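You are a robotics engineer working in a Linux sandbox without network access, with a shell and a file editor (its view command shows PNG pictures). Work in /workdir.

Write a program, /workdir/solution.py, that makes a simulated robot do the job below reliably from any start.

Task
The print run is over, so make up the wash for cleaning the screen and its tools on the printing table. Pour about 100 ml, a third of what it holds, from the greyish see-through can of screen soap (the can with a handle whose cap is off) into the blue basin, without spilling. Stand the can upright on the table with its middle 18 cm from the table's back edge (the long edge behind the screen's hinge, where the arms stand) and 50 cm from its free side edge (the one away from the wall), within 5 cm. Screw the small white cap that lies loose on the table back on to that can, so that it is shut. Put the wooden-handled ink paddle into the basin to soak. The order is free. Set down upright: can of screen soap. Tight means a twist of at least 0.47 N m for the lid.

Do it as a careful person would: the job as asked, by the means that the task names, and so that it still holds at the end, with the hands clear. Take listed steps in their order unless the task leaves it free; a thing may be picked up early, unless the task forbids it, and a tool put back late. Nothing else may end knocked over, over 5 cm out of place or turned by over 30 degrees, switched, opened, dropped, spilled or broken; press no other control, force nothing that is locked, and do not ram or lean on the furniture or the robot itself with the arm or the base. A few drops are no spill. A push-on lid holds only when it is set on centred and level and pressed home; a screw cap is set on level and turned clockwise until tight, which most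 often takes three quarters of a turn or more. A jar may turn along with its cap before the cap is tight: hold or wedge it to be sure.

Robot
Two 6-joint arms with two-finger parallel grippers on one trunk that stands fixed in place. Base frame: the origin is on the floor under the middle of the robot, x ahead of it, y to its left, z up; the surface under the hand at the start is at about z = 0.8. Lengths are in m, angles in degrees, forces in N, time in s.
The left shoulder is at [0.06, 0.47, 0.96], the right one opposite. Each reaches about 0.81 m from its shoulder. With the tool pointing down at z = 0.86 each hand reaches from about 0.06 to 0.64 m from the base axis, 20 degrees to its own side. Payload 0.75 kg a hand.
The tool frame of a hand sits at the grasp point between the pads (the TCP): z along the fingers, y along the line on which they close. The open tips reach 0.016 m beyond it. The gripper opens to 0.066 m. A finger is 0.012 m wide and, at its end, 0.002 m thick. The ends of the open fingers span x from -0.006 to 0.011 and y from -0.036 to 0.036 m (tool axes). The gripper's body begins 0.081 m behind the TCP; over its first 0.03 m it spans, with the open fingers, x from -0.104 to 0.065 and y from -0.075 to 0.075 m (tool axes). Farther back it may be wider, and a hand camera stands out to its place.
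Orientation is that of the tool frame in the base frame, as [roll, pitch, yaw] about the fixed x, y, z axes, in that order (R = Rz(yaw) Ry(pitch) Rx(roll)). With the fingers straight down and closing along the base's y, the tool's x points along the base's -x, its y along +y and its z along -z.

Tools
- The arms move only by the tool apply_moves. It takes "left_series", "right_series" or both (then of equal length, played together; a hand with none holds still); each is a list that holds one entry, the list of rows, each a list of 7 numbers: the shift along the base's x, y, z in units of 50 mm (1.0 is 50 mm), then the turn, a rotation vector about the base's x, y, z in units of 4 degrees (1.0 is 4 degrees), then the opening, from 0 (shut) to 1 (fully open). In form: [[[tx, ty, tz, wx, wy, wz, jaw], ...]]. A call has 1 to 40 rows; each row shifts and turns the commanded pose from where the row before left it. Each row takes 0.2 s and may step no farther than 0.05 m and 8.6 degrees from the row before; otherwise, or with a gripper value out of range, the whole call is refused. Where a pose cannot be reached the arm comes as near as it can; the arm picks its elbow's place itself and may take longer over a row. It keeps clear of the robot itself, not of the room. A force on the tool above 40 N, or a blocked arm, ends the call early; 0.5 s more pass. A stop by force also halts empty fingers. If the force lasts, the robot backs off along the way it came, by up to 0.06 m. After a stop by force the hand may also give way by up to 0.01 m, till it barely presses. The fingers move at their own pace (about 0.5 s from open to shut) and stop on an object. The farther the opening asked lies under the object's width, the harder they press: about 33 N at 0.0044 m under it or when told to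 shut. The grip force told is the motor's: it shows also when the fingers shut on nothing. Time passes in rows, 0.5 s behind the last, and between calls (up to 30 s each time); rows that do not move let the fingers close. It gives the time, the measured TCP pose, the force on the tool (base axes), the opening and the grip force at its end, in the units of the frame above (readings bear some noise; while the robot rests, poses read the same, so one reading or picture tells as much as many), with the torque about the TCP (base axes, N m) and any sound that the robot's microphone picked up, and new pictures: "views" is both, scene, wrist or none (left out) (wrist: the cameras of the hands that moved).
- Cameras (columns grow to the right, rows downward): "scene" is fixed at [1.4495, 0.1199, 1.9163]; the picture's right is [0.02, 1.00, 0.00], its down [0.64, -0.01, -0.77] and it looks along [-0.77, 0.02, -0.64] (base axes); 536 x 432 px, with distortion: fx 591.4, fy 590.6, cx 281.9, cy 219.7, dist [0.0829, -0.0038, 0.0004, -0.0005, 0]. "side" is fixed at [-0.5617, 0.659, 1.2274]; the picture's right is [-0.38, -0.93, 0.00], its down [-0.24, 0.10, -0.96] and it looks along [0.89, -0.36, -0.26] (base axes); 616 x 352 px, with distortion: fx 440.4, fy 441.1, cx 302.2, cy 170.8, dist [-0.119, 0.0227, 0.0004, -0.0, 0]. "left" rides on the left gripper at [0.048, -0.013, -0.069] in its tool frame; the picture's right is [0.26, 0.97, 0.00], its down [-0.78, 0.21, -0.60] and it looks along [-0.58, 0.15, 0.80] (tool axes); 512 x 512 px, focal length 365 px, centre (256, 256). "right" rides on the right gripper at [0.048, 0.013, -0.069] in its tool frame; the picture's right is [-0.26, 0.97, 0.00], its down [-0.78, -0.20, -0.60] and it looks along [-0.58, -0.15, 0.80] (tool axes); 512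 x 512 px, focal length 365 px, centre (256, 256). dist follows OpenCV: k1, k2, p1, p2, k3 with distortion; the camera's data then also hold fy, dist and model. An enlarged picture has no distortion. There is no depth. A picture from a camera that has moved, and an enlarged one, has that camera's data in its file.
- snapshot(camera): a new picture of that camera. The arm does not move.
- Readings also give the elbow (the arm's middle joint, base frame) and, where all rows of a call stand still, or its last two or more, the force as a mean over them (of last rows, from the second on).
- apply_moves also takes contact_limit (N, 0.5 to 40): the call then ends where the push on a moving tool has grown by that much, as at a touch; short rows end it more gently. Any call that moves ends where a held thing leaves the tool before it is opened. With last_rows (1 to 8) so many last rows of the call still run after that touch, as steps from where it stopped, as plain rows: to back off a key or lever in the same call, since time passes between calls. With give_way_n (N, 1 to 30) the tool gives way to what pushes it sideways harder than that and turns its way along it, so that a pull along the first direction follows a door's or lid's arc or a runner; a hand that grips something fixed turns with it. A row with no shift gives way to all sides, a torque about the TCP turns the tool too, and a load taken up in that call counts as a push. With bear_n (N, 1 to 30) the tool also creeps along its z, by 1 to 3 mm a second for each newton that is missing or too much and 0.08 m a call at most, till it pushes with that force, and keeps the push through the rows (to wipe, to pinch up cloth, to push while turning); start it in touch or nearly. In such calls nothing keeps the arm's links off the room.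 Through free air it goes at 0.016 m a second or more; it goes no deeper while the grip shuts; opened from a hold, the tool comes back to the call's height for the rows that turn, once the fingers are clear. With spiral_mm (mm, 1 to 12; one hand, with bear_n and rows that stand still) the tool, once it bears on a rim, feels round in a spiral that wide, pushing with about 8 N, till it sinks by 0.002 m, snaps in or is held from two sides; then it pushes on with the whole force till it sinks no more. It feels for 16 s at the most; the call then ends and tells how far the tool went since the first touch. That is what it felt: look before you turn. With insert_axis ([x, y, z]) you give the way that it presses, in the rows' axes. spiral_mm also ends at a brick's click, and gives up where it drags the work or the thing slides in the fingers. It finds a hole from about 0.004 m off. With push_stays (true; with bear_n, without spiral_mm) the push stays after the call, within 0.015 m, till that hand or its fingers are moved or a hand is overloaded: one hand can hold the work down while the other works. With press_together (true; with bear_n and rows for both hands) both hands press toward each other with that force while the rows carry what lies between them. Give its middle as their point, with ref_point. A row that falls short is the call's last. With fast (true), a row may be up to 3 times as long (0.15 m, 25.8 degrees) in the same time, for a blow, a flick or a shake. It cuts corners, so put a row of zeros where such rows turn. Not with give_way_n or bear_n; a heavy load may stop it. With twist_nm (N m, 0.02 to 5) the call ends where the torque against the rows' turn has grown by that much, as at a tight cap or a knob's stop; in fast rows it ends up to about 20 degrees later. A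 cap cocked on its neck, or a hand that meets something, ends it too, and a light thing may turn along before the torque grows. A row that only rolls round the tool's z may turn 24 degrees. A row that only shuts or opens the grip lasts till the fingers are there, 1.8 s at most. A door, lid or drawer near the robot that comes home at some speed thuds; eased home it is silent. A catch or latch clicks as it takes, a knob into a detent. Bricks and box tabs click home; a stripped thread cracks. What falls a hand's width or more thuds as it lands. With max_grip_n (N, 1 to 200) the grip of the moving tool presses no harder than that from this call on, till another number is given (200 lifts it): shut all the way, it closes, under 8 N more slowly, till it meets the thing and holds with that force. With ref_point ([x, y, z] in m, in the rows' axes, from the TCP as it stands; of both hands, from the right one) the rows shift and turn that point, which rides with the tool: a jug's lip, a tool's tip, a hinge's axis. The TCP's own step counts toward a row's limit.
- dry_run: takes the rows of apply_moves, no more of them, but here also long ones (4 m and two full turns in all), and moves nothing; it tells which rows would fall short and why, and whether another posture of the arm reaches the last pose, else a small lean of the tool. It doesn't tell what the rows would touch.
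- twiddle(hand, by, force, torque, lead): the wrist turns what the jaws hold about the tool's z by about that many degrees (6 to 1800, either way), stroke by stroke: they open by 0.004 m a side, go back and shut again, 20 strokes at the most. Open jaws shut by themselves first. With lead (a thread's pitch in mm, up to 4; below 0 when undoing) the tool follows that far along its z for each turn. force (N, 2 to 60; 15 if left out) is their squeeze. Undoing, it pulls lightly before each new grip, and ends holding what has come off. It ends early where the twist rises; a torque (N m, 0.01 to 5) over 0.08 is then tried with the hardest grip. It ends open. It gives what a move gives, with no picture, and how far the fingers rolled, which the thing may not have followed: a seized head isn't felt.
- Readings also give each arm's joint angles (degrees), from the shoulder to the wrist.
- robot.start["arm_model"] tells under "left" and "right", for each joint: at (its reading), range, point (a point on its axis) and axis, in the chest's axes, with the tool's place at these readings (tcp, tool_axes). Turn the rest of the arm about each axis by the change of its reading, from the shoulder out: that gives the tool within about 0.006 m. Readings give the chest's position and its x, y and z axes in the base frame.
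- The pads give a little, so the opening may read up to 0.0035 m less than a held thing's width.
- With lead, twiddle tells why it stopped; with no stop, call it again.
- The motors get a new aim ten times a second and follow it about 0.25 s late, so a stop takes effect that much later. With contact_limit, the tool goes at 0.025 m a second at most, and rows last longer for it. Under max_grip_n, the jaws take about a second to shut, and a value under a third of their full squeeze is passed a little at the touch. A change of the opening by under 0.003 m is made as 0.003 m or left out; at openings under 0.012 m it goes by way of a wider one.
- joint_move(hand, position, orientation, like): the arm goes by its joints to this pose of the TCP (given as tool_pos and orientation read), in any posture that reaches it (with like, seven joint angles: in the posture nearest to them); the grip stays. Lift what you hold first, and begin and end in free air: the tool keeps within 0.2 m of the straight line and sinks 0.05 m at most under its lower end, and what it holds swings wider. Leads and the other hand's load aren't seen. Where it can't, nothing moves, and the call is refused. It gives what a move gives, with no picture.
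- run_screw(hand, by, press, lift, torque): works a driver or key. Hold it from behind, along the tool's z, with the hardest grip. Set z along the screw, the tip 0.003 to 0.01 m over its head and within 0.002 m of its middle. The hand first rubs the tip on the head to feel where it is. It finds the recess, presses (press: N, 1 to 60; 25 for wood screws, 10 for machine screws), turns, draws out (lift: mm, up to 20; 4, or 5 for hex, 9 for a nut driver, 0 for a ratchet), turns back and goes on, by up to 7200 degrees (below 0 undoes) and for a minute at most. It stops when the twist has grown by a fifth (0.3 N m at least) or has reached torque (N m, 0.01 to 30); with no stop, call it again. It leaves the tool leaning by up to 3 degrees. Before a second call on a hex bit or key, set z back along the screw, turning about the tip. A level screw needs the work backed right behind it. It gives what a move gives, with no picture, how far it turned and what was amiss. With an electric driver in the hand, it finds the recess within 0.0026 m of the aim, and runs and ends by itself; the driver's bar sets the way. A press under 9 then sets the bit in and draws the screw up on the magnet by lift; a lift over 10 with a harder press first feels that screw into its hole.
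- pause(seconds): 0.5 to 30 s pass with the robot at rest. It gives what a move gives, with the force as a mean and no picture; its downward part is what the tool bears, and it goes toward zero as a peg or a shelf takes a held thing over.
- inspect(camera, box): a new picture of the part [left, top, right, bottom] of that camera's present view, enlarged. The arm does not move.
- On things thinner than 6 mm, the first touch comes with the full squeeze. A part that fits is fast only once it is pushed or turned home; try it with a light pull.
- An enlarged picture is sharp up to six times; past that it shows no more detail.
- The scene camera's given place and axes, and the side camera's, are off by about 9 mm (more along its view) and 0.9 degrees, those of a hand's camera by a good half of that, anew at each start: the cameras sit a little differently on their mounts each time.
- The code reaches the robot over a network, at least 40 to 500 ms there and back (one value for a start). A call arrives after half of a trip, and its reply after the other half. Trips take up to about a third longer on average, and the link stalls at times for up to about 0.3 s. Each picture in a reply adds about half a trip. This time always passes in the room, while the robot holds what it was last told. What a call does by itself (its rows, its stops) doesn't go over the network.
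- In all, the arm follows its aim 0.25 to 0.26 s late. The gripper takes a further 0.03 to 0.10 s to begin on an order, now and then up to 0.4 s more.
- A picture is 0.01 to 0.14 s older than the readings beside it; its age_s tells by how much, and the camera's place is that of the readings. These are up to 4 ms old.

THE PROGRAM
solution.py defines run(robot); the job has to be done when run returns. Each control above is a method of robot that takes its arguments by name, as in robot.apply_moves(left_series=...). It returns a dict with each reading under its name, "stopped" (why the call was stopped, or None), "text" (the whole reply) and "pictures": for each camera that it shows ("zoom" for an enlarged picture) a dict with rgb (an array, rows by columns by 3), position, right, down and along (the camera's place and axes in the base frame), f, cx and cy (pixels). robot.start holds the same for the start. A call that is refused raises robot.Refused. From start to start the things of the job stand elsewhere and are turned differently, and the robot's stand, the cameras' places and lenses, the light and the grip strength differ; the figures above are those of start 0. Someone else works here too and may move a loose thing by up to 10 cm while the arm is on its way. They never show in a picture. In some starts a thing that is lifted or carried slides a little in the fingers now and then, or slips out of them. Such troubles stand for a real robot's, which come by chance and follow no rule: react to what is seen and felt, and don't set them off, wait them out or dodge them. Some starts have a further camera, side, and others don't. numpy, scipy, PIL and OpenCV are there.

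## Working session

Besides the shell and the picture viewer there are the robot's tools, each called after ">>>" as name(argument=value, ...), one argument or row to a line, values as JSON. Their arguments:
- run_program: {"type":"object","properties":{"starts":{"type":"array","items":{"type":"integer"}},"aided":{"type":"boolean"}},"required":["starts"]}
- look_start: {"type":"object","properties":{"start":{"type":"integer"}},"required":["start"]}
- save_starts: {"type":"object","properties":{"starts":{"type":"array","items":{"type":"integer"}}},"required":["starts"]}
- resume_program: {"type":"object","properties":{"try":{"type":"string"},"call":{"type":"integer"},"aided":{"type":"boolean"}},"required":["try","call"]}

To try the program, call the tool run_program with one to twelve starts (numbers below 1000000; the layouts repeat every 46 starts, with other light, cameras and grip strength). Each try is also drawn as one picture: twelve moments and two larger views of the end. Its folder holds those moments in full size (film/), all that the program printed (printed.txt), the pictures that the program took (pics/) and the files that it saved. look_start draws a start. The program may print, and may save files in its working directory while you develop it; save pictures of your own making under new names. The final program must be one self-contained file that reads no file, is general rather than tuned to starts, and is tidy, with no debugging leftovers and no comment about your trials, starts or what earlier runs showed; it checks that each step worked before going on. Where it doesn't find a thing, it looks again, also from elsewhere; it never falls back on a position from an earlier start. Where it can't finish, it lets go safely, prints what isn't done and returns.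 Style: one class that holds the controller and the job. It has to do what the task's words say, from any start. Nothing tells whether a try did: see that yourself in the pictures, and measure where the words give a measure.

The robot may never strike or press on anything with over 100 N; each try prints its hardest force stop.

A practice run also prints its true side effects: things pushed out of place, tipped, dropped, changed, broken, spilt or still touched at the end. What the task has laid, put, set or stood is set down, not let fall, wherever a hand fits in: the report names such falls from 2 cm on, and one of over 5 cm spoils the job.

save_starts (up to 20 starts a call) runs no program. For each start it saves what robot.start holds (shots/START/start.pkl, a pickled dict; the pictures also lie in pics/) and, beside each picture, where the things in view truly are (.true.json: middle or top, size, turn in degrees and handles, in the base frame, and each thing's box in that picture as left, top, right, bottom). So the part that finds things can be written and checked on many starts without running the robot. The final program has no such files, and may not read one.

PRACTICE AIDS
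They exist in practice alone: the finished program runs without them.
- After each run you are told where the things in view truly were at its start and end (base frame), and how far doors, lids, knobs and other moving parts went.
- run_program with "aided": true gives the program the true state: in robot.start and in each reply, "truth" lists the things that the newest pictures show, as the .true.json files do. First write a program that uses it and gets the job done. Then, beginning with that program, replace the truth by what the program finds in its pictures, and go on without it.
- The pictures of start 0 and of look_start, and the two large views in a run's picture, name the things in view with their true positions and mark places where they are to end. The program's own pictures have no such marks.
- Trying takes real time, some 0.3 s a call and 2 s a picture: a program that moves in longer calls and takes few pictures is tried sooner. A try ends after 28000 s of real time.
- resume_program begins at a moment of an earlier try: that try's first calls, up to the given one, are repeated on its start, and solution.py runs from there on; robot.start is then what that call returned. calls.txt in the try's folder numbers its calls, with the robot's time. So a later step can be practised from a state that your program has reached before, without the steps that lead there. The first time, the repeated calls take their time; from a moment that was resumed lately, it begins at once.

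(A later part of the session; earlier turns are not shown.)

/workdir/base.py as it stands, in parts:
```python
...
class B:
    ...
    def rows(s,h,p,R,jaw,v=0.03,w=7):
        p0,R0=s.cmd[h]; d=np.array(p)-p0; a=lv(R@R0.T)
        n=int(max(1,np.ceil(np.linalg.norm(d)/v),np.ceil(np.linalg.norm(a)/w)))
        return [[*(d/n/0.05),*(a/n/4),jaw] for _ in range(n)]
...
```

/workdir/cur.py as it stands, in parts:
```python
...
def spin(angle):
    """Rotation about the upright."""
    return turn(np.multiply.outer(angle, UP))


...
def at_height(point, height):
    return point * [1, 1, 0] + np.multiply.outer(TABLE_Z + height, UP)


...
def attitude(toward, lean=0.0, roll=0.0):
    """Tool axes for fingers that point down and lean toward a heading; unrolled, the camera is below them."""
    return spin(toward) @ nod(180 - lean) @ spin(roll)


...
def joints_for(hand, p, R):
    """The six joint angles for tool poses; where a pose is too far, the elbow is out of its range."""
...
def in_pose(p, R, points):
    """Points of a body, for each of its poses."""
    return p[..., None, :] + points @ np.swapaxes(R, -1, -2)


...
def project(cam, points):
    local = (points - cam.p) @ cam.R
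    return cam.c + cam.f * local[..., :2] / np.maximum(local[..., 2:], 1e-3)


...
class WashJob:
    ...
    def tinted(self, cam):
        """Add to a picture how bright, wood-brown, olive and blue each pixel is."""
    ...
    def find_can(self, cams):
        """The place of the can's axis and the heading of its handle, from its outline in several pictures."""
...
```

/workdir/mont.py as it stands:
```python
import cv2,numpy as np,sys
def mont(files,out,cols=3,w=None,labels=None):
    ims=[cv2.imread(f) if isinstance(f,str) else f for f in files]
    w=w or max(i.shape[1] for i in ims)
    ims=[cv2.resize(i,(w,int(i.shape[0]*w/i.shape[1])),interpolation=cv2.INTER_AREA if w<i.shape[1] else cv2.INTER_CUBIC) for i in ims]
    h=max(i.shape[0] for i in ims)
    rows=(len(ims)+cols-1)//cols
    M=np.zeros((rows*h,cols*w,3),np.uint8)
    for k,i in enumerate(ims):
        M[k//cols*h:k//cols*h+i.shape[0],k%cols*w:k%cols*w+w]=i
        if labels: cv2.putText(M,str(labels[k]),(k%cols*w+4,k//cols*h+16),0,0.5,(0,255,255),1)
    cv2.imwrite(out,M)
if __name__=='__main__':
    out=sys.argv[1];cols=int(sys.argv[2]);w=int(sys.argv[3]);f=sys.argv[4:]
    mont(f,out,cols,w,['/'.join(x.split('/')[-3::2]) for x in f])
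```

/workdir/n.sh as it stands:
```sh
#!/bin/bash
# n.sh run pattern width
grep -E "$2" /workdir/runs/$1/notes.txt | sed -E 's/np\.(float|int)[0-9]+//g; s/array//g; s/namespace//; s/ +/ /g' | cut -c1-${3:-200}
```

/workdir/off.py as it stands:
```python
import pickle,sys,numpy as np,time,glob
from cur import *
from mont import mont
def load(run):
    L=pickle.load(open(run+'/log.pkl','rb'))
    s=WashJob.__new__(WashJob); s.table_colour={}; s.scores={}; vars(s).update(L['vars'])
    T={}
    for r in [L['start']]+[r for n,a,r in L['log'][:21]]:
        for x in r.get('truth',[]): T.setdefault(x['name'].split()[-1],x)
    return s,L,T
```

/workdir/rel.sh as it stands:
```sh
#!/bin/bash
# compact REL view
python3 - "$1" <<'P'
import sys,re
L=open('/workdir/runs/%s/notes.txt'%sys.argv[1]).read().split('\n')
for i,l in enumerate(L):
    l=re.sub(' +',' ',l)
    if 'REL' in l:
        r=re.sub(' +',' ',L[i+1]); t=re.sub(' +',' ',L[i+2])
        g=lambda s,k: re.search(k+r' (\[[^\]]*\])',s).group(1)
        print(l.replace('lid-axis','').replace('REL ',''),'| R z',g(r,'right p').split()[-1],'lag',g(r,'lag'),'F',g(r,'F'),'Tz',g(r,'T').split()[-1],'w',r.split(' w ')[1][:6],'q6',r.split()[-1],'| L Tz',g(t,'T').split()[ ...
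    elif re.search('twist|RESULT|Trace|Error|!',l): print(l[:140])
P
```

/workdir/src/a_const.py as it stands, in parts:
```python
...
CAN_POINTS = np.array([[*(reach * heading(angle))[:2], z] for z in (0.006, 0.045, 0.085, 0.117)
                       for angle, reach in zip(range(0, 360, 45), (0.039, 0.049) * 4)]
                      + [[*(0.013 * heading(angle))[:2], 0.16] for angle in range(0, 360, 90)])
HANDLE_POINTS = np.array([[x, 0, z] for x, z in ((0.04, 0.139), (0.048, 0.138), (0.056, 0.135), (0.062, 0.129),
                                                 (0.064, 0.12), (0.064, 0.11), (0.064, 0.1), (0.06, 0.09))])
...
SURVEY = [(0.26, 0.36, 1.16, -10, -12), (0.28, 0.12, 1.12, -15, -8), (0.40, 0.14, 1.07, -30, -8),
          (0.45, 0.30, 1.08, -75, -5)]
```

```bash
cd /workdir && sed -n '/STEP soak/,$p' runs/022_start2/notes.txt | sed -E 's/np\.(float|int)[0-9]+//g; s/array//g; s/namespace//; s/ +/ /g' | cut -c1-200 | grep -v " look " | head -20; echo; ./n.sh 022_start4 '!|MOVE|TAKE|STEP' 230 | head -60
```

```text
[131 214] STEP soak_paddle
[131 214] CHECKPOINT soak_paddle 131
[131 214] MOVE ('left', (285), (3), ([0.52 , 0.116, 0.8 ]), (0))
[133 217] top [0.4796 0.0629 0.961 ] 0.44 yaw -99.75 1.68 -98.0
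[135 219] top [0.4801 0.0637 0.9615] 0.46 yaw -99.75 1.79 -98.0
[140 225] top [0.4864 0.0677 0.961 ] 0.49 yaw -107.75 1.13 -98.0
[144 230] TAKE True left p [0.4875 0.0675 0.958 ] lag [-2.5 0.8 -2.6] [1.4 0.3 0.2] F [-11.8, 6.5, 0.1] T [0.0, -0.29, 0.18] w 0.0311 28.5 q [ -37 28 78 -30 46 -121]
[146 234] ! apply_moves stopped in row 3 (left hand): the held thing left the tool; the commanded pose is now the measured one ['stopped in row 3 (left hand): the held thing left the tool; the command
[149 237] letgo left p [0.4911 0.0651 0.9743] lag [ 1.5 -0.8 14.6] [-1.2 -0.9 -0.1] F [9.1, -5.1, 10.7] T [0.17, 0.31, -0.2] w 0.0 22.3 q [ -37 29 74 -28 49 -125]
[151 241] LOOKROUND
[170 272] ERR basin [-3 -4] can (([-1, 1]), -4) at [0.48 0.0615 0.8 ] -94.0 tilt 0 pad (([0, 0]), 0) cap [1 2]
[170 272] MOVE ('left', (285), (3), ([0.52 , 0.116, 0.8 ]), (15))
[172 279] top [0.4799 0.061 0.9605] 0.49 yaw -95.5 1.85 -94.0
[174 281] top [0.4803 0.0613 0.962 ] 0.39 yaw -97.5 1.54 -94.0
[176 283] top [0.4862 0.0651 0.962 ] 0.46 yaw -101.5 1.3 -94.0
[181 290] TAKE True left p [0.4865 0.0643 0.9591] lag [-2.8 0.7 1.4] [ 0.1 -0.2 -0.2] F [-7.7, 5.9, 0.1] T [-0.21, -0.05, 0.1] w 0.0306 29.5 q [ -37 28 78 -30 45 -122]
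[189 301] letgo left p [0.5181 0.1188 0.9622] lag [-0.7 0.2 6.5] [-0. -0.6 -0.2] F [3.0, -1.9, 3.9] T [0.32, 0.28, -0.19] w 0.0306 28.9 q [ -33 24 85 -24 37 -134]
[192 304] top [0.5159 0.1148 0.96 ] 0.44 yaw -80.5 1.54 -78.0
[192 304] MOVE None
[194 312] sight paddle None 0.5042

[20 28] STEP pour
[20 28] MOVE ('right', (30), (3), ([ 0.35 , -0.194, 0.8 ]), (-105))
[30 52] TAKE True right p [ 0.4598 -0.0087 0.9635] lag [-2.5 -4.7 2. ] [-2.1 0.7 -0.8] F [-3.7, -4.4, 1.5] T [-0.3, -0.02, -0.07] w 0.0297 30.9 q [ 52 29 76 -18 40 -142]
[60 102] MOVE None
[74 125] TAKE True left p [ 0.3452 -0.1991 0.9511] lag [ -1.3 1.2 -14.3] [2.2 0.3 0.7] F [2.7, -6.9, 0.1] T [0.07, -0.12, 0.3] w 0.0301 31.0 q [-60 52 59 -93 32 -75]
[79 131] ! apply_moves stopped in row 2 (left hand): the force on the tool passed its limit at 40 N (the readings are from after the stop); the commanded pose is now the measured one ['stopped in row 2 (left hand): the force on th
[80 132] ! apply_moves stopped in row 4 (left hand): the force on the tool passed its limit at 40 N (the readings are from after the stop); the commanded pose is now the measured one ['stopped in row 4 (left hand): the force on th
[83 136] ! apply_moves stopped in row 3 (left hand): the force on the tool passed its limit at 40 N (the readings are from after the stop); the commanded pose is now the measured one ['stopped in row 3 (left hand): the force on th
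[90 145] MOVE None
[104 162] TAKE True left p [ 0.3451 -0.212 0.95 ] lag [-2.3 -1.7 -1.7] [-0.4 -0.2 -0. ] F [8.9, -15.4, 0.4] T [0.03, 0.01, -0.2] w 0.0311 30.9 q [-60 54 53 -89 31 -80]
[108 167] ! apply_moves stopped in row 2 (left hand): the force on the tool passed its limit at 40 N (the readings are from after the stop); the commanded pose is now the measured one ['stopped in row 2 (left hand): the force on t
[110 169] ! apply_moves stopped in row 4 (left hand): the force on the tool passed its limit at 40 N (the readings are from after the stop); the commanded pose is now the measured one ['stopped in row 4 (left hand): the force on t
[112 172] ! apply_moves stopped in row 3 (left hand): the force on the tool passed its limit at 40 N (the readings are from after the stop); the commanded pose is now the measured one ['stopped in row 3 (left hand): the force on t
[114 175] ! apply_moves stopped in row 4 (left hand): the force on the tool passed its limit at 40 N (the readings are from after the stop); the commanded pose is now the measured one ['stopped in row 4 (left hand): the force on t
[116 178] ! apply_moves stopped in row 5 (left hand): the force on the tool passed its limit at 40 N (the readings are from after the stop); the commanded pose is now the measured one ['stopped in row 5 (left hand): the force on t
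[119 182] ! apply_moves stopped in row 3 (left hand): the force on the tool passed its limit at 40 N (the readings are from after the stop); the commanded pose is now the measured one ['stopped in row 3 (left hand): the force on t
[125 190] MOVE ('right', (0), (4), ([0.49 , 0.006, 0.8 ]), (15))
[137 214] TAKE True right p [ 0.3466 -0.2223 0.9571] lag [-1.6 -4.2 5.3] [-0.9 0.4 -0.6] F [-0.3, -0.7, 1.5] T [0.03, 0.12, -0.03] w 0.0294 31.1 q [ 64 -1 134 -76 53 -55]
[147 230] MOVE None
[162 257] TAKE True left p [0.4904 0.0057 0.9517] lag [ 1.2 0.3 14.3] [-0.6 -0.7 0.3] F [6.7, -4.0, -0.3] T [0.08, -0.18, -0.12] w 0.0297 30.7 q [ -37 36 89 -107 42 -54]
[165 261] ! apply_moves stopped in row 4 (left hand): the held thing left the tool; the commanded pose is now the measured one ['heard: thud', 'stopped in row 4 (left hand): the held thing left the tool; the commanded pose is now 
[179 286] ! apply_moves None ['left hand out of reach, approached as far as the arm can: row 1 (row 1: joint 5 at its end (1 is at the shoulder); short by 0.009 m and 2.0 degrees)']
[180 287] ! apply_moves None ['left hand out of reach, approached as far as the arm can: row 1 (row 1: joint 5 at its end (1 is at the shoulder); short by 0.004 m and 0.0 degrees)']
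[192 306] MOVE None
[199 322] TAKE True left p [ 0.4595 -0.022 0.9527] lag [-0.3 1.4 8.5] [1.9 0.2 0.2] F [4.8, -4.2, 5.3] T [0.45, -0.21, 0.18] w 0.0301 30.9 q [ -42 34 91 -113 38 -50]
[251 407] STEP soak_paddle
[251 407] MOVE ('right', (0), (5), ([ 0.49 , -0.054, 0.8 ]), (0))
[263 430] TAKE True right p [ 0.4596 -0.0219 0.9525] lag [-0.6 -5.6 -2.8] [-1.5 0.4 -0.8] F [-4.9, -8.0, 1.3] T [0.05, 0.14, 0.1] w 0.029 31.2 q [ 64 39 81 -83 62 -62]
[264 433] ! apply_moves stopped in row 5 (right hand): the held thing left the tool; the commanded pose is now the measured one ['stopped in row 5 (right hand): the held thing left the tool; the commanded pose is now the measured 
[286 469] ! apply_moves None ['right hand out of reach, approached as far as the arm can: row 1 (row 1: joint 5 at its end (1 is at the shoulder); short by 0.024 m and 5.0 degrees)']
[287 470] ! apply_moves None ['right hand out of reach, approached as far as the arm can: row 1 (row 1: joint 5 at its end (1 is at the shoulder); short by 0.005 m and 0.0 degrees)']
[290 476] MOVE ('right', (0), (4), ([ 0.49 , -0.054, 0.8 ]), (0))
[301 496] TAKE True right p [ 0.4567 -0.0271 0.9576] lag [-3.8 -4.7 4.7] [-1.1 2.7 -0.2] F [-1.6, -3.6, 1.3] T [0.04, 0.19, 0.02] w 0.029 31.3 q [ 62 34 78 -62 57 -80]
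[312 511] MOVE None
[325 537] ! apply_moves stopped in row 6 (left hand): the held thing left the tool; the commanded pose is now the measured one ['stopped in row 6 (left hand): the held thing left the tool; the commanded pose is now the measured on
[346 572] MOVE None
[370 617] STEP cap_can
[370 617] MOVE ('right', (15), (3), ([0.35 , 0.046, 0.8 ]), (15))
[383 640] TAKE True right p [ 0.4804 -0.0558 0.9591] lag [-2.9 -3.7 1.3] [-1.8 2.7 0.2] F [-9.1, -10.7, 0.1] T [0.21, -0.17, 0.2] w 0.0304 30.8 q [ 50 28 78 -27 45 -124]
[384 642] ! apply_moves stopped in row 5 (right hand): the held thing left the tool; the commanded pose is now the measured one ['stopped in row 5 (right hand): the held thing left the tool; the commanded pose is now the measured 
[406 678] ! apply_moves None ['right hand out of reach, approached as far as the arm can: row 1 (row 1: joint 5 at its end (1 is at the shoulder); short by 0.023 m and 5.0 degrees)']
[407 679] ! apply_moves None ['right hand out of reach, approached as far as the arm can: row 1 (row 1: joint 5 at its end (1 is at the shoulder); short by 0.004 m and 0.0 degrees)']
[410 685] MOVE ('right', (15), (3), ([0.35 , 0.046, 0.8 ]), (15))
[421 703] TAKE True right p [ 0.4772 -0.0628 0.9589] lag [-5.4 -2.8 4.3] [-1.8 2.8 0.6] F [-4.6, -5.9, -0.1] T [0.03, -0.15, 0.02] w 0.0304 31.4 q [ 50 26 81 -28 44 -123]
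[432 718] MOVE None
[452 754] MOVE ('right', (45), (1), ([ 0.35 , -0.094, 0.8 ]), (90))
[459 767] TAKE True right p [0.3431 0.0438 0.9599] lag [-4.1 -2.6 10.9] [ 0.8 -1.1 0.4] F [4.4, 8.8, 7.7] T [-0.52, 0.12, 0.0] w 0.0333 31.6 q [61 35 59 1 67 19]
[469 783] MOVE None
[469 783] MOVE None
[497 838] MOVE None
[497 838] MOVE None
[526 884] ! apply_moves stopped in row 10 (right hand): it sank and bears again, or is held from two sides; the commanded pose is now the measured one ['the right tool went since the first touch: [0.0009, -0.0011, -0.009]', 'stopp
[539 914] ! apply_moves stopped in row 7 (right hand): the torque grew by the amount asked; the commanded pose is now the measured one ['stopped in row 7 (right hand): the torque grew by the amount asked; the commanded pose is now
[549 926] STEP stand_can
[549 926] MOVE ('right', (90), (4), ([0.45 , 0.026, 0.8 ]), (0))
[561 945] TAKE True right p [ 0.3454 -0.0943 0.9556] lag [ 0.6 0.3 -5.3] [-0.9 0.6 -1. ] F [5.1, 6.1, 0.2] T [-0.04, -0.17, -0.27] w 0.0343 31.1 q [ 33 11 118 91 46 64]
[571 960] MOVE None
```

```bash
cd /workdir && cat > q22.py <<'E'
from off import *
run=sys.argv[1]; s,L,T=load('runs/'+run); ks=list(map(int,sys.argv[2:]))
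C=dict(L['cams']); ims=[]
for k in ks:
    c=C[k]; ims.append(cv2.cvtColor(c.rgb,cv2.COLOR_RGB2BGR))
mont(ims,'v/a.png',min(len(ims),3),512,ks)
E
./n.sh 022_start2 'sight' | head -3; python3 q22.py 022_start2 194 216
```

```text
[194 312] sight paddle None 0.5042
[216 352] sight paddle None 0.5292
[238 394] sight paddle None 0.5266
```

View /workdir/v/a.png

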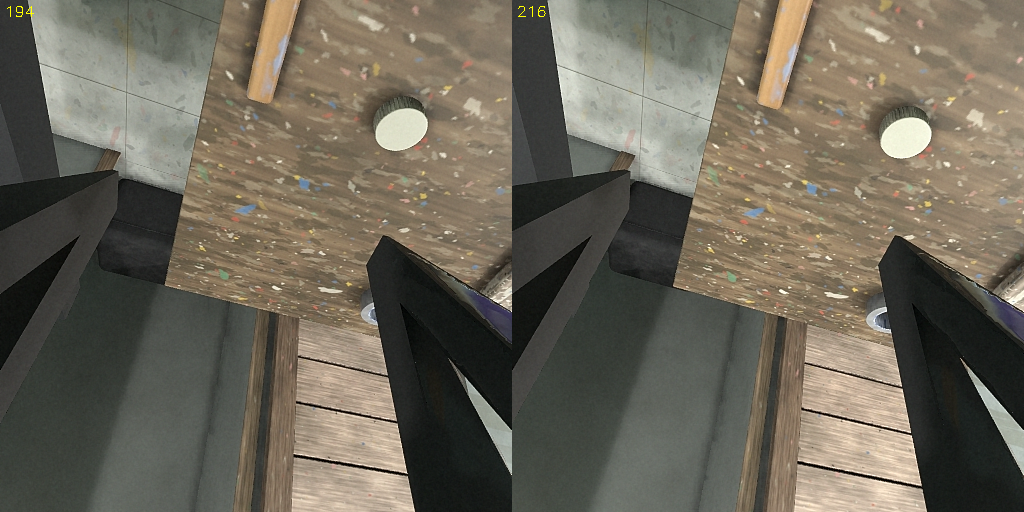

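```bash
cd /workdir && cat > q23.py <<'E'
from off import *
for run in sys.argv[1:]:
    s,L,T=load('runs/'+run); prev=None
    for k,(n,a,r) in enumerate(L['log']):
        if r['stopped'] and 'force on' in r['stopped']:
            h='left' if 'left hand' in r['stopped'] else 'right'; rows=np.array(a[h+'_series'][0]); i=int(r['stopped'].split('row ')[1].split()[0])
            print(run,k+1,h,'row',i,'of',len(rows),np.round(rows[i-1,:3]*50).astype(int),np.round(rows[i-1,3:6]*4,1),'q',np.round(np.delete(r[h+'_joint angles'],2)).astype(int),'p',np.round(r[h+'_tool_pos'],3),'F',r[h+'_ft_force'])
E
python3 q23.py 022_start4 022_start135; ./n.sh 022_start135 'MOVE|TAKE|STEP|left the|ERR|sight|slide' 150
```

```text
022_start4 79 left row 2 of 20 [ 1  6 -1] [0.3 0.  0.3] q [ 60  52  44  61  37 113] p [ 0.336 -0.207  0.998] F [-11.9, 19.5, -4.0]
022_start4 80 left row 4 of 22 [ 0  6 -1] [-0.6 -0.3  0.2] q [ 59  51  52  67  34 104] p [ 0.334 -0.197  0.953] F [-13.3, 20.8, -2.5]
022_start4 83 left row 3 of 22 [ 0  5 -1] [-0.8 -0.4  0.2] q [ 59  51  45  56  40 118] p [ 0.335 -0.199  0.985] F [-15.6, 25.3, -6.0]
022_start4 108 left row 2 of 21 [1 6 0] [-0.1 -0.   0.2] q [ 60  54  42  62  36 111] p [ 0.335 -0.217  0.981] F [-14.2, 24.0, -3.0]
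022_start4 110 left row 4 of 23 [0 5 0] [-0.5 -0.2  0.2] q [ 60  54  45  63  35 109] p [ 0.333 -0.211  0.959] F [-16.1, 25.9, -3.1]
022_start4 112 left row 3 of 22 [0 5 1] [-0.8 -0.3  0.2] q [ 60  54  43  57  38 115] p [ 0.334 -0.209  0.963] F [-16.1, 27.3, -3.5]
022_start4 114 left row 4 of 5 [-1 -1  2] [-2.5 -0.8  0.1] q [ 60  54  44  63  36 109] p [ 0.33  -0.213  0.964] F [-15.8, 25.2, -3.9]
022_start4 116 left row 5 of 5 [  0   1 -10] [ 0.2  0.1 -0.1] q [60 54 48 72 33 98] p [ 0.333 -0.215  0.961] F [-7.8, 12.0, -1.4]
022_start4 119 left row 3 of 4 [-1  0 -1] [-1.3 -0.2  0.1] q [ 60  54  42  62  36 111] p [ 0.334 -0.217  0.984] F [-15.0, 25.0, -3.5]
022_start135 59 left row 4 of 7 [ 0  0 14] [0. 0. 0.] q [ 52  44  57  54  25 113] p [ 0.448 -0.134  0.999] F [3.6, -4.2, 1.2]
022_start135 62 left row 4 of 14 [-1  5  0] [-0.7 -0.5  0.1] q [ 51  44  50  41  32 128] p [ 0.451 -0.131  1.026] F [-14.1, 15.9, -6.9]
022_start135 64 left row 4 of 16 [-1  3 -2] [-0.8 -0.6  0. ] q [ 51  45  45  36  37 134] p [ 0.453 -0.132  1.033] F [-14.6, 17.6, -7.3]
022_start135 66 left row 4 of 19 [-1  3 -1] [-0.8 -0.5  0.1] q [ 51  48  38  32  42 139] p [ 0.455 -0.135  1.034] F [-17.9, 21.1, -8.7]
022_start135 68 left row 4 of 19 [-1  1 -2] [-0.8 -0.5  0.1] q [ 51  56  26  27  50 144] p [ 0.459 -0.141  1.002] F [-13.4, 15.5, -6.8]
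022_start135 73 left row 5 of 21 [-1  1  4] [-1.1 -0.7  0.1] q [ 51  70   1  24  62 150] p [ 0.46  -0.141  0.983] F [-8.4, 12.1, -11.0]
022_start135 74 left row 3 of 7 [ 0  0 13] [0. 0. 0.] q [ 51  71   3  24  62 150] p [ 0.46 -0.14  0.96] F [10.3, -12.9, 9.7]
[20 30] ERR basin [-3 -4] can (([-1, -4]), -4) at [ 0.5661 -0.1945 0.8 ] 41.0 tilt 0 pad (([-3, -4]), 0) cap [-3 -4]
[20 30] STEP pour
[20 30] MOVE ('right', (45), (1), ([ 0.456, -0.12 , 0.8 ]), (-60))
[34 56] TAKE True right p [ 0.5654 -0.197 0.9576] lag [-1.9 -0.2 -5.5] [-0.5 0. -0.3] F [-2.5, -0.8, 0.8] T [0.16, -0.29, -0.02] w 0.0335 32.4 q [ 26 
[44 71] MOVE None
[56 94] TAKE True left p [ 0.4535 -0.1237 0.952 ] lag [-2. 4.5 -3.1] [1.8 0.2 1.2] F [-8.7, 8.0, 3.6] T [0.17, -0.07, 0.42] w 0.0292 32.4 q [ -52 45 7
[57 94] slide -0.0003 ((0.84586585), ([-0.3946, -0.0158, 0.3473])) 0.0292
[84 135] MOVE None
[95 154] TAKE False left p [ 0.481 -0.143 1.0697] lag [-1.1 1.3 12.5] [-0.7 -0.8 0.2] F [8.2, -12.4, 6.8] T [-0.1, -0.2, 0.13] w 0.0659 0.2 q [ -50 66
[118 193] ERR basin [ 0 -7] can (([-4, -5]), -4) at [ 0.4626 -0.1396 0.8 ] -22.0 tilt 0 pad (([-3, -4]), 0) cap [-3 -3]
[118 193] MOVE ('right', (0), (3), ([ 0.456, -0.12 , 0.8 ]), (0))
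[126 210] TAKE True right p [ 0.4614 -0.1446 0.9597] lag [-2.5 2.4 -3.7] [0.6 0.2 0.1] F [-0.1, 0.2, 4.6] T [-0.02, 0.12, -0.1] w 0.0299 32.0 q [ 50 1
[137 226] MOVE None
[149 251] TAKE True left p [ 0.4555 -0.1185 0.9515] lag [-6.1 2.5 -3.4] [ 0.7 -0.5 -0.2] F [-6.8, 7.4, 1.5] T [0.17, -0.14, 0.38] w 0.0292 31.8 q [ -5
[150 251] slide 0.0 ((0.78744066), ([-0.5 , 0.125, -0. ])) 0.0292
[158 267] slide -0.0007 ((0.7453893), ([-1.0416, 3.2148, 0.6981])) 0.0288
[196 330] ERR basin [ 0 -7] can (([-2, -4]), -1) at [ 0.4657 -0.1233 0.8 ] -23.0 tilt 0 pad (([-3, -4]), 0) cap [-1 3]
[196 330] STEP soak_paddle
[196 330] MOVE ('right', (345), (5), ([ 0.556, -0.24 , 0.8 ]), (0))
[211 358] TAKE True right p [ 0.4661 -0.1287 0.9505] lag [ -2.7 -0.4 -14.7] [-1.1 0.9 0.6] F [-4.0, -4.4, 0.0] T [-0.2, -0.14, -0.04] w 0.0292 31.4 q 
[221 374] MOVE None
[223 378] sight paddle (place=([ 0.3642, -0.1604, 0.8 ]), yaw=(96)) 0.8462
[225 382] sight paddle (place=([ 0.3642, -0.1616, 0.8 ]), yaw=(96)) 0.8149
[241 406] MOVE None
[244 416] sight paddle None 0.4976
[265 455] ERR basin [-3 -4] can (([ 8, -12]), 150) at [ 0.5526 -0.2306 0.8 ] -22.0 tilt 0 pad (([-2, -4]), 0) cap [-3 -4]
[265 455] MOVE None
 s.note('STEP',f.__name__); s.save(f.__name__); f(); s.truths()
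```

```bash
cd /workdir && cat > q24.py <<'E'
from off import *
import matplotlib
E
cat > q24.py <<'E'
from off import *
rows=[]
for run in sys.argv[1:]:
    s,L,T=load(run); prev=None; R=[]
    for k,(n,a,r) in enumerate(L['log']):
        if n=='apply_moves':
            h='left' if 'left_series' in a else 'right'
            q=np.delete(r[h+'_joint angles'],2); F=np.linalg.norm(r[h+'_ft_force']); w=r[h+'_gripper_width']
            R.append((q[2],F,.027<w<.035, bool(r['stopped'] and 'force on' in r['stopped']),h=='left'))
    R=np.array(R,float); out=[]
    for lo,hi in((0,45),(45,52),(52,58),(58,65),(65,75),(75,90),(90,180)):
        m=(R[:,0]>=lo)&(R[:,0]<hi); out.append('%d-%d: '%(lo,hi)+'/'.join('%2d'%R[m&(R[:,2]==c),1].max() if (m&(R[:,2]==c)).any() else ' -' for c in(0,1)))
    print(run[5:].ljust(13),'  '.join(out))
E
python3 q24.py runs/019* runs/022*; ./n.sh 022_start4 '^\[7[0-9] ' 200 | head -12;  python3 - <<'E'
from off import *
s,L,T=load('runs/022_start4')
for k in range(73,80): r=L['log'][k][2]; print(k+1,L['log'][k][0],np.round(np.delete(r['left_joint angles'],2)),r['left_tool_pos'],r['left_orientation'],r['left_ft_force'])
E
```

```text
019_start0    0-45: 29/ -  45-52: 23/19  52-58: 20/17  58-65: 24/28  65-75: 20/19  75-90: 16/20  90-180: 16/20
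019_start7    0-45: 32/ -  45-52: 28/ -  52-58: 22/29  58-65: 25/13  65-75: 21/24  75-90: 19/20  90-180: 19/17
022_start1    0-45: 33/ -  45-52: 30/ -  52-58: 25/ -  58-65: 26/27  65-75: 22/28  75-90: 32/26  90-180: 19/19
022_start135  0-45: 36/34  45-52: 22/22  52-58: 25/33  58-65: 27/36  65-75: 22/19  75-90: 21/22  90-180: 15/22
022_start14   0-45: 32/ -  45-52: 30/ -  52-58: 23/ -  58-65: 24/ -  65-75: 23/26  75-90: 20/24  90-180: 36/20
022_start2    0-45: 31/ -  45-52: 23/ -  52-58: 22/ -  58-65: 26/ -  65-75: 19/24  75-90: 18/23  90-180: 14/18
022_start4    0-45: 33/32  45-52: 28/35  52-58: 26/37  58-65: 28/15  65-75: 22/24  75-90: 21/17  90-180: 19/20
022_start5    0-45: 32/ -  45-52:  -/ -  52-58: 20/27  58-65: 26/11  65-75: 22/21  75-90: 17/23  90-180: 13/19
[74 125] TAKE True left p [ 0.3452 -0.1991 0.9511] lag [ -1.3 1.2 -14.3] [2.2 0.3 0.7] F [2.7, -6.9, 0.1] T [0.07, -0.12, 0.3] w 0.0301 31.0 q [-60 52 59 -93 32 -75]
[75 125] slide -0.0034 ((0.78294593), ([-0.2851, 0.1208, 3.434 ])) 0.0301
[79 131] ! apply_moves stopped in row 2 (left hand): the force on the tool passed its limit at 40 N (the readings are from after the stop); the commanded pose is now the measured one ['stopped in row 
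74 apply_moves [60. 52. 59. 93. 32. 75.] [0.3292, -0.2004, 0.9424] [-175.8, -74.4, -97.3] [2.7, -6.9, 0.1]Traceback (most recent call last):
  File "<stdin>", line 3, in <module>
KeyError: 'left_joint angles'
```

```bash
cd /workdir && python3 - <<'E'
from off import *
for run in ('022_start1','022_start14','022_start2','019_start7'):
  s,L,T=load('runs/'+run); print(run)
  for k,(n,a,r) in enumerate(L['log']):
    if n=='apply_moves':
        h='left' if 'left_series' in a else 'right'
        q=np.delete(r[h+'_joint angles'],2); F=np.linalg.norm(r[h+'_ft_force'])
        if F>28.5: print('  ',k+1,h,np.round(q).astype(int),r[h+'_tool_pos'],round(F),r[h+'_gripper_width'])
for x,y,z,t,l in SURVEY: print(np.round(joints_for('left',np.array([x,y,z]),attitude(t,l))))
E
```

```text
022_start1
   7 left [ 43  33  40   3 115  14] [0.3989, 0.1405, 1.071] 33 0.0659
   16 right [ 44  33  41   2 115  14] [0.3975, -0.1404, 1.0687] 31 0.0659
   38 left [  56   30   66  -29   56 -136] [0.4618, 0.0216, 1.0041] 29 0.0307
   60 left [ 44  32  42   1 113  15] [0.3998, 0.1404, 1.07] 29 0.0657
   69 right [ 44  34  37   2 116  14] [0.3994, -0.1348, 1.0703] 33 0.0659
   94 right [ 62  37  38  20  59 107] [0.3219, 0.138, 1.1147] 31 0.0659
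   163 left [ 60  34  49   3  92 -39] [0.3223, 0.0061, 1.0206] 30 0.0659
   280 right [ 41  20  79   0  80 116] [0.4039, -0.1686, 0.9725] 32 0.0364
   291 right [  42   18   83   -1   74 -157] [0.4042, -0.1652, 0.9702] 33 0.0358
022_start14
   7 left [ 43  34  39   3 115  14] [0.3998, 0.1381, 1.0686] 32 0.066
   73 right [ 70  43  40  12  42 107] [0.2818, 0.2031, 1.0667] 29 0.066
   111 right [ 63  41  52  30  32 122] [0.3384, 0.181, 1.0296] 31 0.066
   160 left [ 60  38  42   8  86 -23] [0.3226, -0.0414, 1.0151] 32 0.066
   274 right [ 46  11  94  -4  74 130] [0.3542, -0.1844, 0.97] 36 0.0367
   285 right [  46   10   95   -4   72 -159] [0.3551, -0.18, 0.9691] 37 0.036
022_start2
   157 left [ 45  37  30   0 121  14] [0.3994, 0.136, 1.0798] 29 0.066
   166 right [ 44  35  36  -2 118  14] [0.4022, -0.1433, 1.0727] 32 0.066
   210 right [ 45  35  37  -2 118  15] [0.4008, -0.1437, 1.0722] 29 0.066
   232 right [ 44  36  35  -2 119  14] [0.4036, -0.1444, 1.0726] 29 0.066
   237 left [ 57  43  32   7  90 -29] [0.3606, -0.0377, 1.0241] 31 0.0658
   245 left [ 45  38  30   0 121  14] [0.3999, 0.1363, 1.0805] 30 0.0658
   254 right [ 44  35  35  -2 119  14] [0.4025, -0.1436, 1.0728] 29 0.066
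   259 left [ 57  41  36   7  88 -29] [0.3566, -0.0347, 1.0236] 29 0.0658
   281 left [ 57  43  33   7  89 -29] [0.3565, -0.0392, 1.0232] 32 0.0658
   298 right [ 44  35  36  -2 118  15] [0.4011, -0.1434, 1.0729] 31 0.066
   320 right [ 44  34  37  -2 118  14] [0.4008, -0.1438, 1.0722] 30 0.066
   342 right [ 44  35  36  -2 118  14] [0.4016, -0.1433, 1.0734] 30 0.066
019_start7
   16 right [ 44  33  41   2 115  14] [0.3979, -0.1397, 1.0664] 32 0.0659
   39 right [ 68  41  33   5  54 137] [0.3005, 0.1739, 1.1085] 32 0.0659
   108 left [ 60  36  48  11  86 -35] [0.3096, -0.0294, 1.0138] 29 0.0659
   132 right [ 46  38  43   6  96 140] [0.4172, -0.0669, 1.0057] 30 0.0659
   178 right [ 57  33  56   6  75 -16] [0.3511, 0.0197, 0.9988] 29 0.0321
[-26. -15.  87.  -4. 119. -17.]
[-55.  18.  55.  -6. 114. -42.]
[-43.  33.  39.  -2. 115. -14.]
[-25.  16.  65.   4. 102.  50.]
```

```bash
cd /workdir && ./rel.sh 022_start14 | grep -v '!' | cut -c1-230;  ./rel.sh 022_start1 | grep -v '!' | cut -c1-230; ./rel.sh 022_start4 | grep -v '!' | cut -c1-230; python3 - <<'E'
from off import *
s,L,T=load('runs/022_start14')
for k in range(268,294):
    n,a,r=L['log'][k]
    if n=='apply_moves': print(k+1,len(a['right_series'][0]),np.round(np.sum(a['right_series'][0],0)[:3]*50,1),r['right_tool_pos'],r['right_ft_force'],r['left_ft_force'],r['right_gripper_width'])
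E
```

```text
[250 452] handle  [ 39.5 -160.5 8. ] tilt 0 can yaw 92.0 0 [ 0.3495 -0.1775 0.8 ] rel -26.0 | R z ] lag [2.2 0.2 0. ] F [6.0, 1.5, 1.3] Tz -0.03] w 0.066  q6 3] | L Tz -0.01] w 0.0161
[271 478] over  [ -0.5 0.5 174. ] tilt 0 can yaw 92.0 0 [ 0.3505 -0.1785 0.8 ] rel -41.0 | R z 0.9839] lag [-1.6 -0.5 0.8] F [-2.4, -5.0, 0.2] Tz 0.03] w 0.0364 q6 130] | L Tz -0.03] w 0.0161
[273 497] on  [ -0.5 0.5 161. ] tilt 0 can yaw 92.0 0 [ 0.3495 -0.1795 0.8 ] rel -41.0 | R z 0.9706] lag [ -2.7 -2.4 -12.6] F [3.0, 2.0, 15.0] Tz -0.04] w 0.0364 q6 130] | L Tz 0.09] w 0.0161
[276 500] stroke  [ -0.5 -0.5 161. ] tilt 0 can yaw 92.0 0 [ 0.3505 -0.1785 0.8 ] rel -71.0 | R z 0.9691] lag [-1.2 -2.3 0.9] F [-2.2, -1.4, 27.7] Tz 0.05] w 0.0365 q6 160] | L Tz 0.09] w 0.0161
[287 527] stroke  [ -0.3 0.5 159. ] tilt 0 can yaw 91.0 0 [ 0.3543 -0.1765 0.8 ] rel 66.0 | R z 0.9617] lag [0. 0. 0.] F [-1.2, -0.1, -0.4] Tz -0.37] w 0.036  q6 63] | L Tz 0.19] w 0.0161
[289 530] twist 0.5937
[290 531] twist 0.8214
[291 531] tight  [ 0.5 -0.5 159. ] tilt 0 can yaw 88.0 0 [ 0.3535 -0.1755 0.8 ] rel 60.0 | R z 0.9617] lag [-0. 1.3 2.1] F [3.4, 3.1, 4.3] Tz 0.79] w 0.036  q6 73] | L Tz -0.53] w 0.0162
[256 480] handle  [ -17. -215.8 8. ] tilt 0 can yaw 102.0 0 [ 0.406 -0.1632 0.8 ] rel -42.0 | R z 1.1199] lag [ 2.2 -2. -0.1] F [4.6, 0.6, 1.3] Tz -0.04] w 0.0657 q6 6] | L Tz 0.13] w 0.0161
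[277 509] over  [ 1.2 -0.8 175. ] tilt 0 can yaw 101.0 0 [ 0.4068 -0.1642 0.8 ] rel -116.0 | R z 0.9845] lag [ 0.3 -1.5 0.6] F [1.4, 0.1, 2.3] Tz 0.06] w 0.0364 q6 115] | L Tz 0.02] w 0.0161
[279 528] on  [ 0.2 -0.8 162. ] tilt 0 can yaw 101.0 0 [ 0.4028 -0.1662 0.8 ] rel -117.0 | R z 0.9706] lag [ -4.2 -2.6 -13.4] F [-1.1, 2.5, 7.7] Tz 0.06] w 0.0364 q6 116] | L Tz 0.01] w 0.0161
[282 532] stroke  [ 0.2 0.2 161. ] tilt 0 can yaw 101.0 0 [ 0.4028 -0.1662 0.8 ] rel -161.0 | R z 0.9694] lag [-4.1 -2.7 1.2] F [0.2, 1.2, 23.8] Tz 0.1] w 0.0364 q6 159] | L Tz -0.1] w 0.0161
[293 560] stroke  [ -0.5 -0.7 159. ] tilt 0 can yaw 100.0 0 [ 0.4065 -0.1643 0.8 ] rel -8.0 | R z 0.9631] lag [0. 0. 0.] F [1.4, 1.3, 1.5] Tz -0.33] w 0.0358 q6 49] | L Tz 0.07] w 0.0161
[295 563] twist 0.5674
[296 565] twist 0.7872
[297 566] twist 0.8667
[298 566] tight  [ -0.5 -0.6 159. ] tilt 0 can yaw 96.0 0 [ 0.4055 -0.1634 0.8 ] rel -19.0 | R z ] lag [-0.6 1.7 1.9] F [4.1, 3.3, 4.5] Tz 0.86] w 0.0358 q6 66] | L Tz -0.51] w 0.0165
[505 853] handle  [ 43.8 -282.6 8. ] tilt 0 can yaw 83.0 0 [ 0.3442 -0.0894 0.8 ] rel -22.0 | R z 1.1345] lag [ 0.5 -2.1 14.5] F [5.7, -0.3, 2.6] Tz -0.01] w 0.0661 q6 4] | L Tz 0.02] w 0.0161
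[525 879] over  [ -1.2 -0.6 172. ] tilt 0 can yaw 83.0 0 [ 0.3442 -0.0904 0.8 ] rel -118.0 | R z 0.9833] lag [-4.2 -2.6 13.4] F [-2.1, -3.5, 1.5] Tz 0.1] w 0.036  q6 143] | L Tz -0.04] w 0.0161
[527 884] on  [ -0.2 0.4 162. ] tilt 1 can yaw 83.0 1 [ 0.3452 -0.0914 0.8 ] rel -118.0 | R z 0.9728] lag [0. 0. 0.] F [0.8, 0.4, 1.1] Tz 0.04] w 0.036  q6 142] | L Tz -0.01] w 0.0161
[530 887] stroke  [ 0.5 1.4 162. ] tilt 1 can yaw 84.0 1 [ 0.3455 -0.0914 0.8 ] rel -137.0 | R z 0.9724] lag [ 0.7 -0.4 1.6] F [5.0, 3.3, 6.9] Tz 0.1] w 0.036  q6 160] | L Tz -0.14] w 0.0161
[540 914] stroke  [ -1. -0.8 159. ] tilt 1 can yaw 78.0 1 [ 0.344 -0.0882 0.8 ] rel -25.0 | R z 0.9694] lag [0. 0. 0.] F [-1.9, -3.4, 0.1] Tz -0.05] w 0.036  q6 105] | L Tz 0.12] w 0.0168
[542 916] twist 0.9451
[543 916] tight  [ -0.5 0.1 159. ] tilt 1 can yaw 76.0 1 [ 0.3425 -0.0881 0.8 ] rel -26.0 | R z 0.9691] lag [-0.9 0.7 1.7] F [3.1, 1.7, 4.3] Tz 0.98] w 0.036  q6 108] | L Tz -0.64] w 0.0171
269 2 [-0.6 -1.1 -2.4] [0.3548, -0.1824, 0.986] [0.6, -0.3, 4.7] [-1.4, 2.3, 2.6] 0.0364
270 2 [-0.4 -0.7 -1.1] [0.3545, -0.183, 0.9842] [-2.4, -5.0, 0.2] [-1.1, 2.7, 2.2] 0.0364
272 10 [0. 0. 0.] [0.3534, -0.1849, 0.9708] [3.0, 2.0, 15.0] [-1.1, -0.2, 0.6] 0.0364
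274 1 [  0.    0.  -14.6] [0.3542, -0.1844, 0.97] [3.9, 3.9, 36.0] [-0.7, -0.2, 2.5] 0.0367
275 5 [-2.   1.  -0.4] [0.3529, -0.1838, 0.9693] [-2.2, -1.4, 27.7] [-1.1, 0.8, 1.2] 0.0365
277 4 [0. 0. 0.] [0.3512, -0.1861, 0.9503] [0.0, -0.1, 4.9] [-0.3, 0.2, 2.1] 0.0565
278 1 [ 0.  0. 10.] [0.3502, -0.1871, 0.9527] [-7.7, -8.5, -4.6] [-1.7, 0.5, 2.0] 0.0565
279 40 [-1.5  3.2 -0.2] [0.3502, -0.1834, 0.9534] [4.5, 4.6, 3.0] [-0.9, 1.1, 1.0] 0.0564
280 2 [ 0.1 -0.6  0. ] [0.3497, -0.1842, 0.9524] [7.1, 7.6, 2.0] [-0.8, 0.0, 2.1] 0.0565
281 3 [ 0.8  3.3 17.5] [0.35, -0.1817, 0.9589] [1.3, -0.6, -8.2] [-0.2, -0.2, 1.8] 0.0565
282 2 [0.4 0.7 8.8] [0.3504, -0.1812, 0.9683] [2.6, 3.4, -5.9] [-0.8, 0.4, 2.1] 0.0565
283 2 [0.1 0.3 1.2] [0.3503, -0.181, 0.9692] [1.2, 0.2, -8.4] [-0.1, -0.1, 0.9] 0.0565
284 4 [0. 0. 0.] [0.351, -0.1817, 0.9698] [3.3, 0.2, -0.7] [-0.4, 1.0, 1.0] 0.0357
285 2 [  0.    0.  -37.9] [0.3551, -0.18, 0.9691] [1.6, -0.4, 36.7] [1.2, 3.3, 2.3] 0.036
286 40 [ 7.4 -2.5 -1.4] [0.3599, -0.1793, 0.9619] [-1.2, -0.1, -0.4] [-4.0, 3.3, -0.4] 0.036
288 1 [ 0.  0. -2.] [0.3599, -0.1794, 0.962] [0.3, -0.4, 2.4] [-2.6, 4.3, -0.8] 0.036
289 4 [-0.3 -0.4 -0. ] [0.3598, -0.179, 0.962] [5.9, 5.0, 4.7] [-1.2, 3.4, 0.4] 0.036
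290 4 [-0.4 -0.4 -0. ] [0.3592, -0.1788, 0.9619] [3.4, 3.1, 4.3] [0.3, 2.3, -0.7] 0.036
292 4 [0. 0. 0.] [0.3591, -0.179, 0.9617] [2.1, 3.7, 3.1] [-1.1, 3.1, -0.7] 0.066
293 5 [ 0.   0.  56.1] [0.3594, -0.1799, 1.0029] [1.6, 1.3, -8.6] [-0.6, 2.9, 0.2] 0.066Traceback (most recent call last):
  File "<stdin>", line 5, in <module>
KeyError: 'right_series'
```

```bash
cd /workdir && cat > q25.py <<'E'
from off import *
s,L,T=load('runs/'+sys.argv[1]); a,b=map(int,sys.argv[2:4])
cams=[s.tinted(c) for k,c in L['cams'] if a<k<=b]; print([ (c.located,getattr(c,'matches',0)) for c in cams])
cams=[c for c in cams if c.located]; can=s.find_can(cams); print(can,s.scores['can'])
ims=[]
for c in cams:
    im=cv2.cvtColor(c.rgb,cv2.COLOR_RGB2BGR).copy(); u=project(c,at_height(can.place,.08))
    if not (-60<u[0]<570 and -60<u[1]<570): continue
    for P,col in((CAN_POINTS,(0,255,255)),(HANDLE_POINTS,(0,0,255))):
        for v in project(c,in_pose(can.place,spin(can.yaw),P)): cv2.circle(im,tuple(int(x) for x in v),1,col,-1)
    ims.append(im)
mont(ims,'v/a.png',3,512)
E
python3 q25.py 022_start135 246 265
```

```text
[(True, 517), (True, 586), (True, 499), (True, 390), (True, 1016), (True, 1133), (True, 1061), (True, 1336)]
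namespace(place=array([ 0.561 , -0.2427,  0.8   ]), yaw=np.float64(127.5)) 4.549343
```

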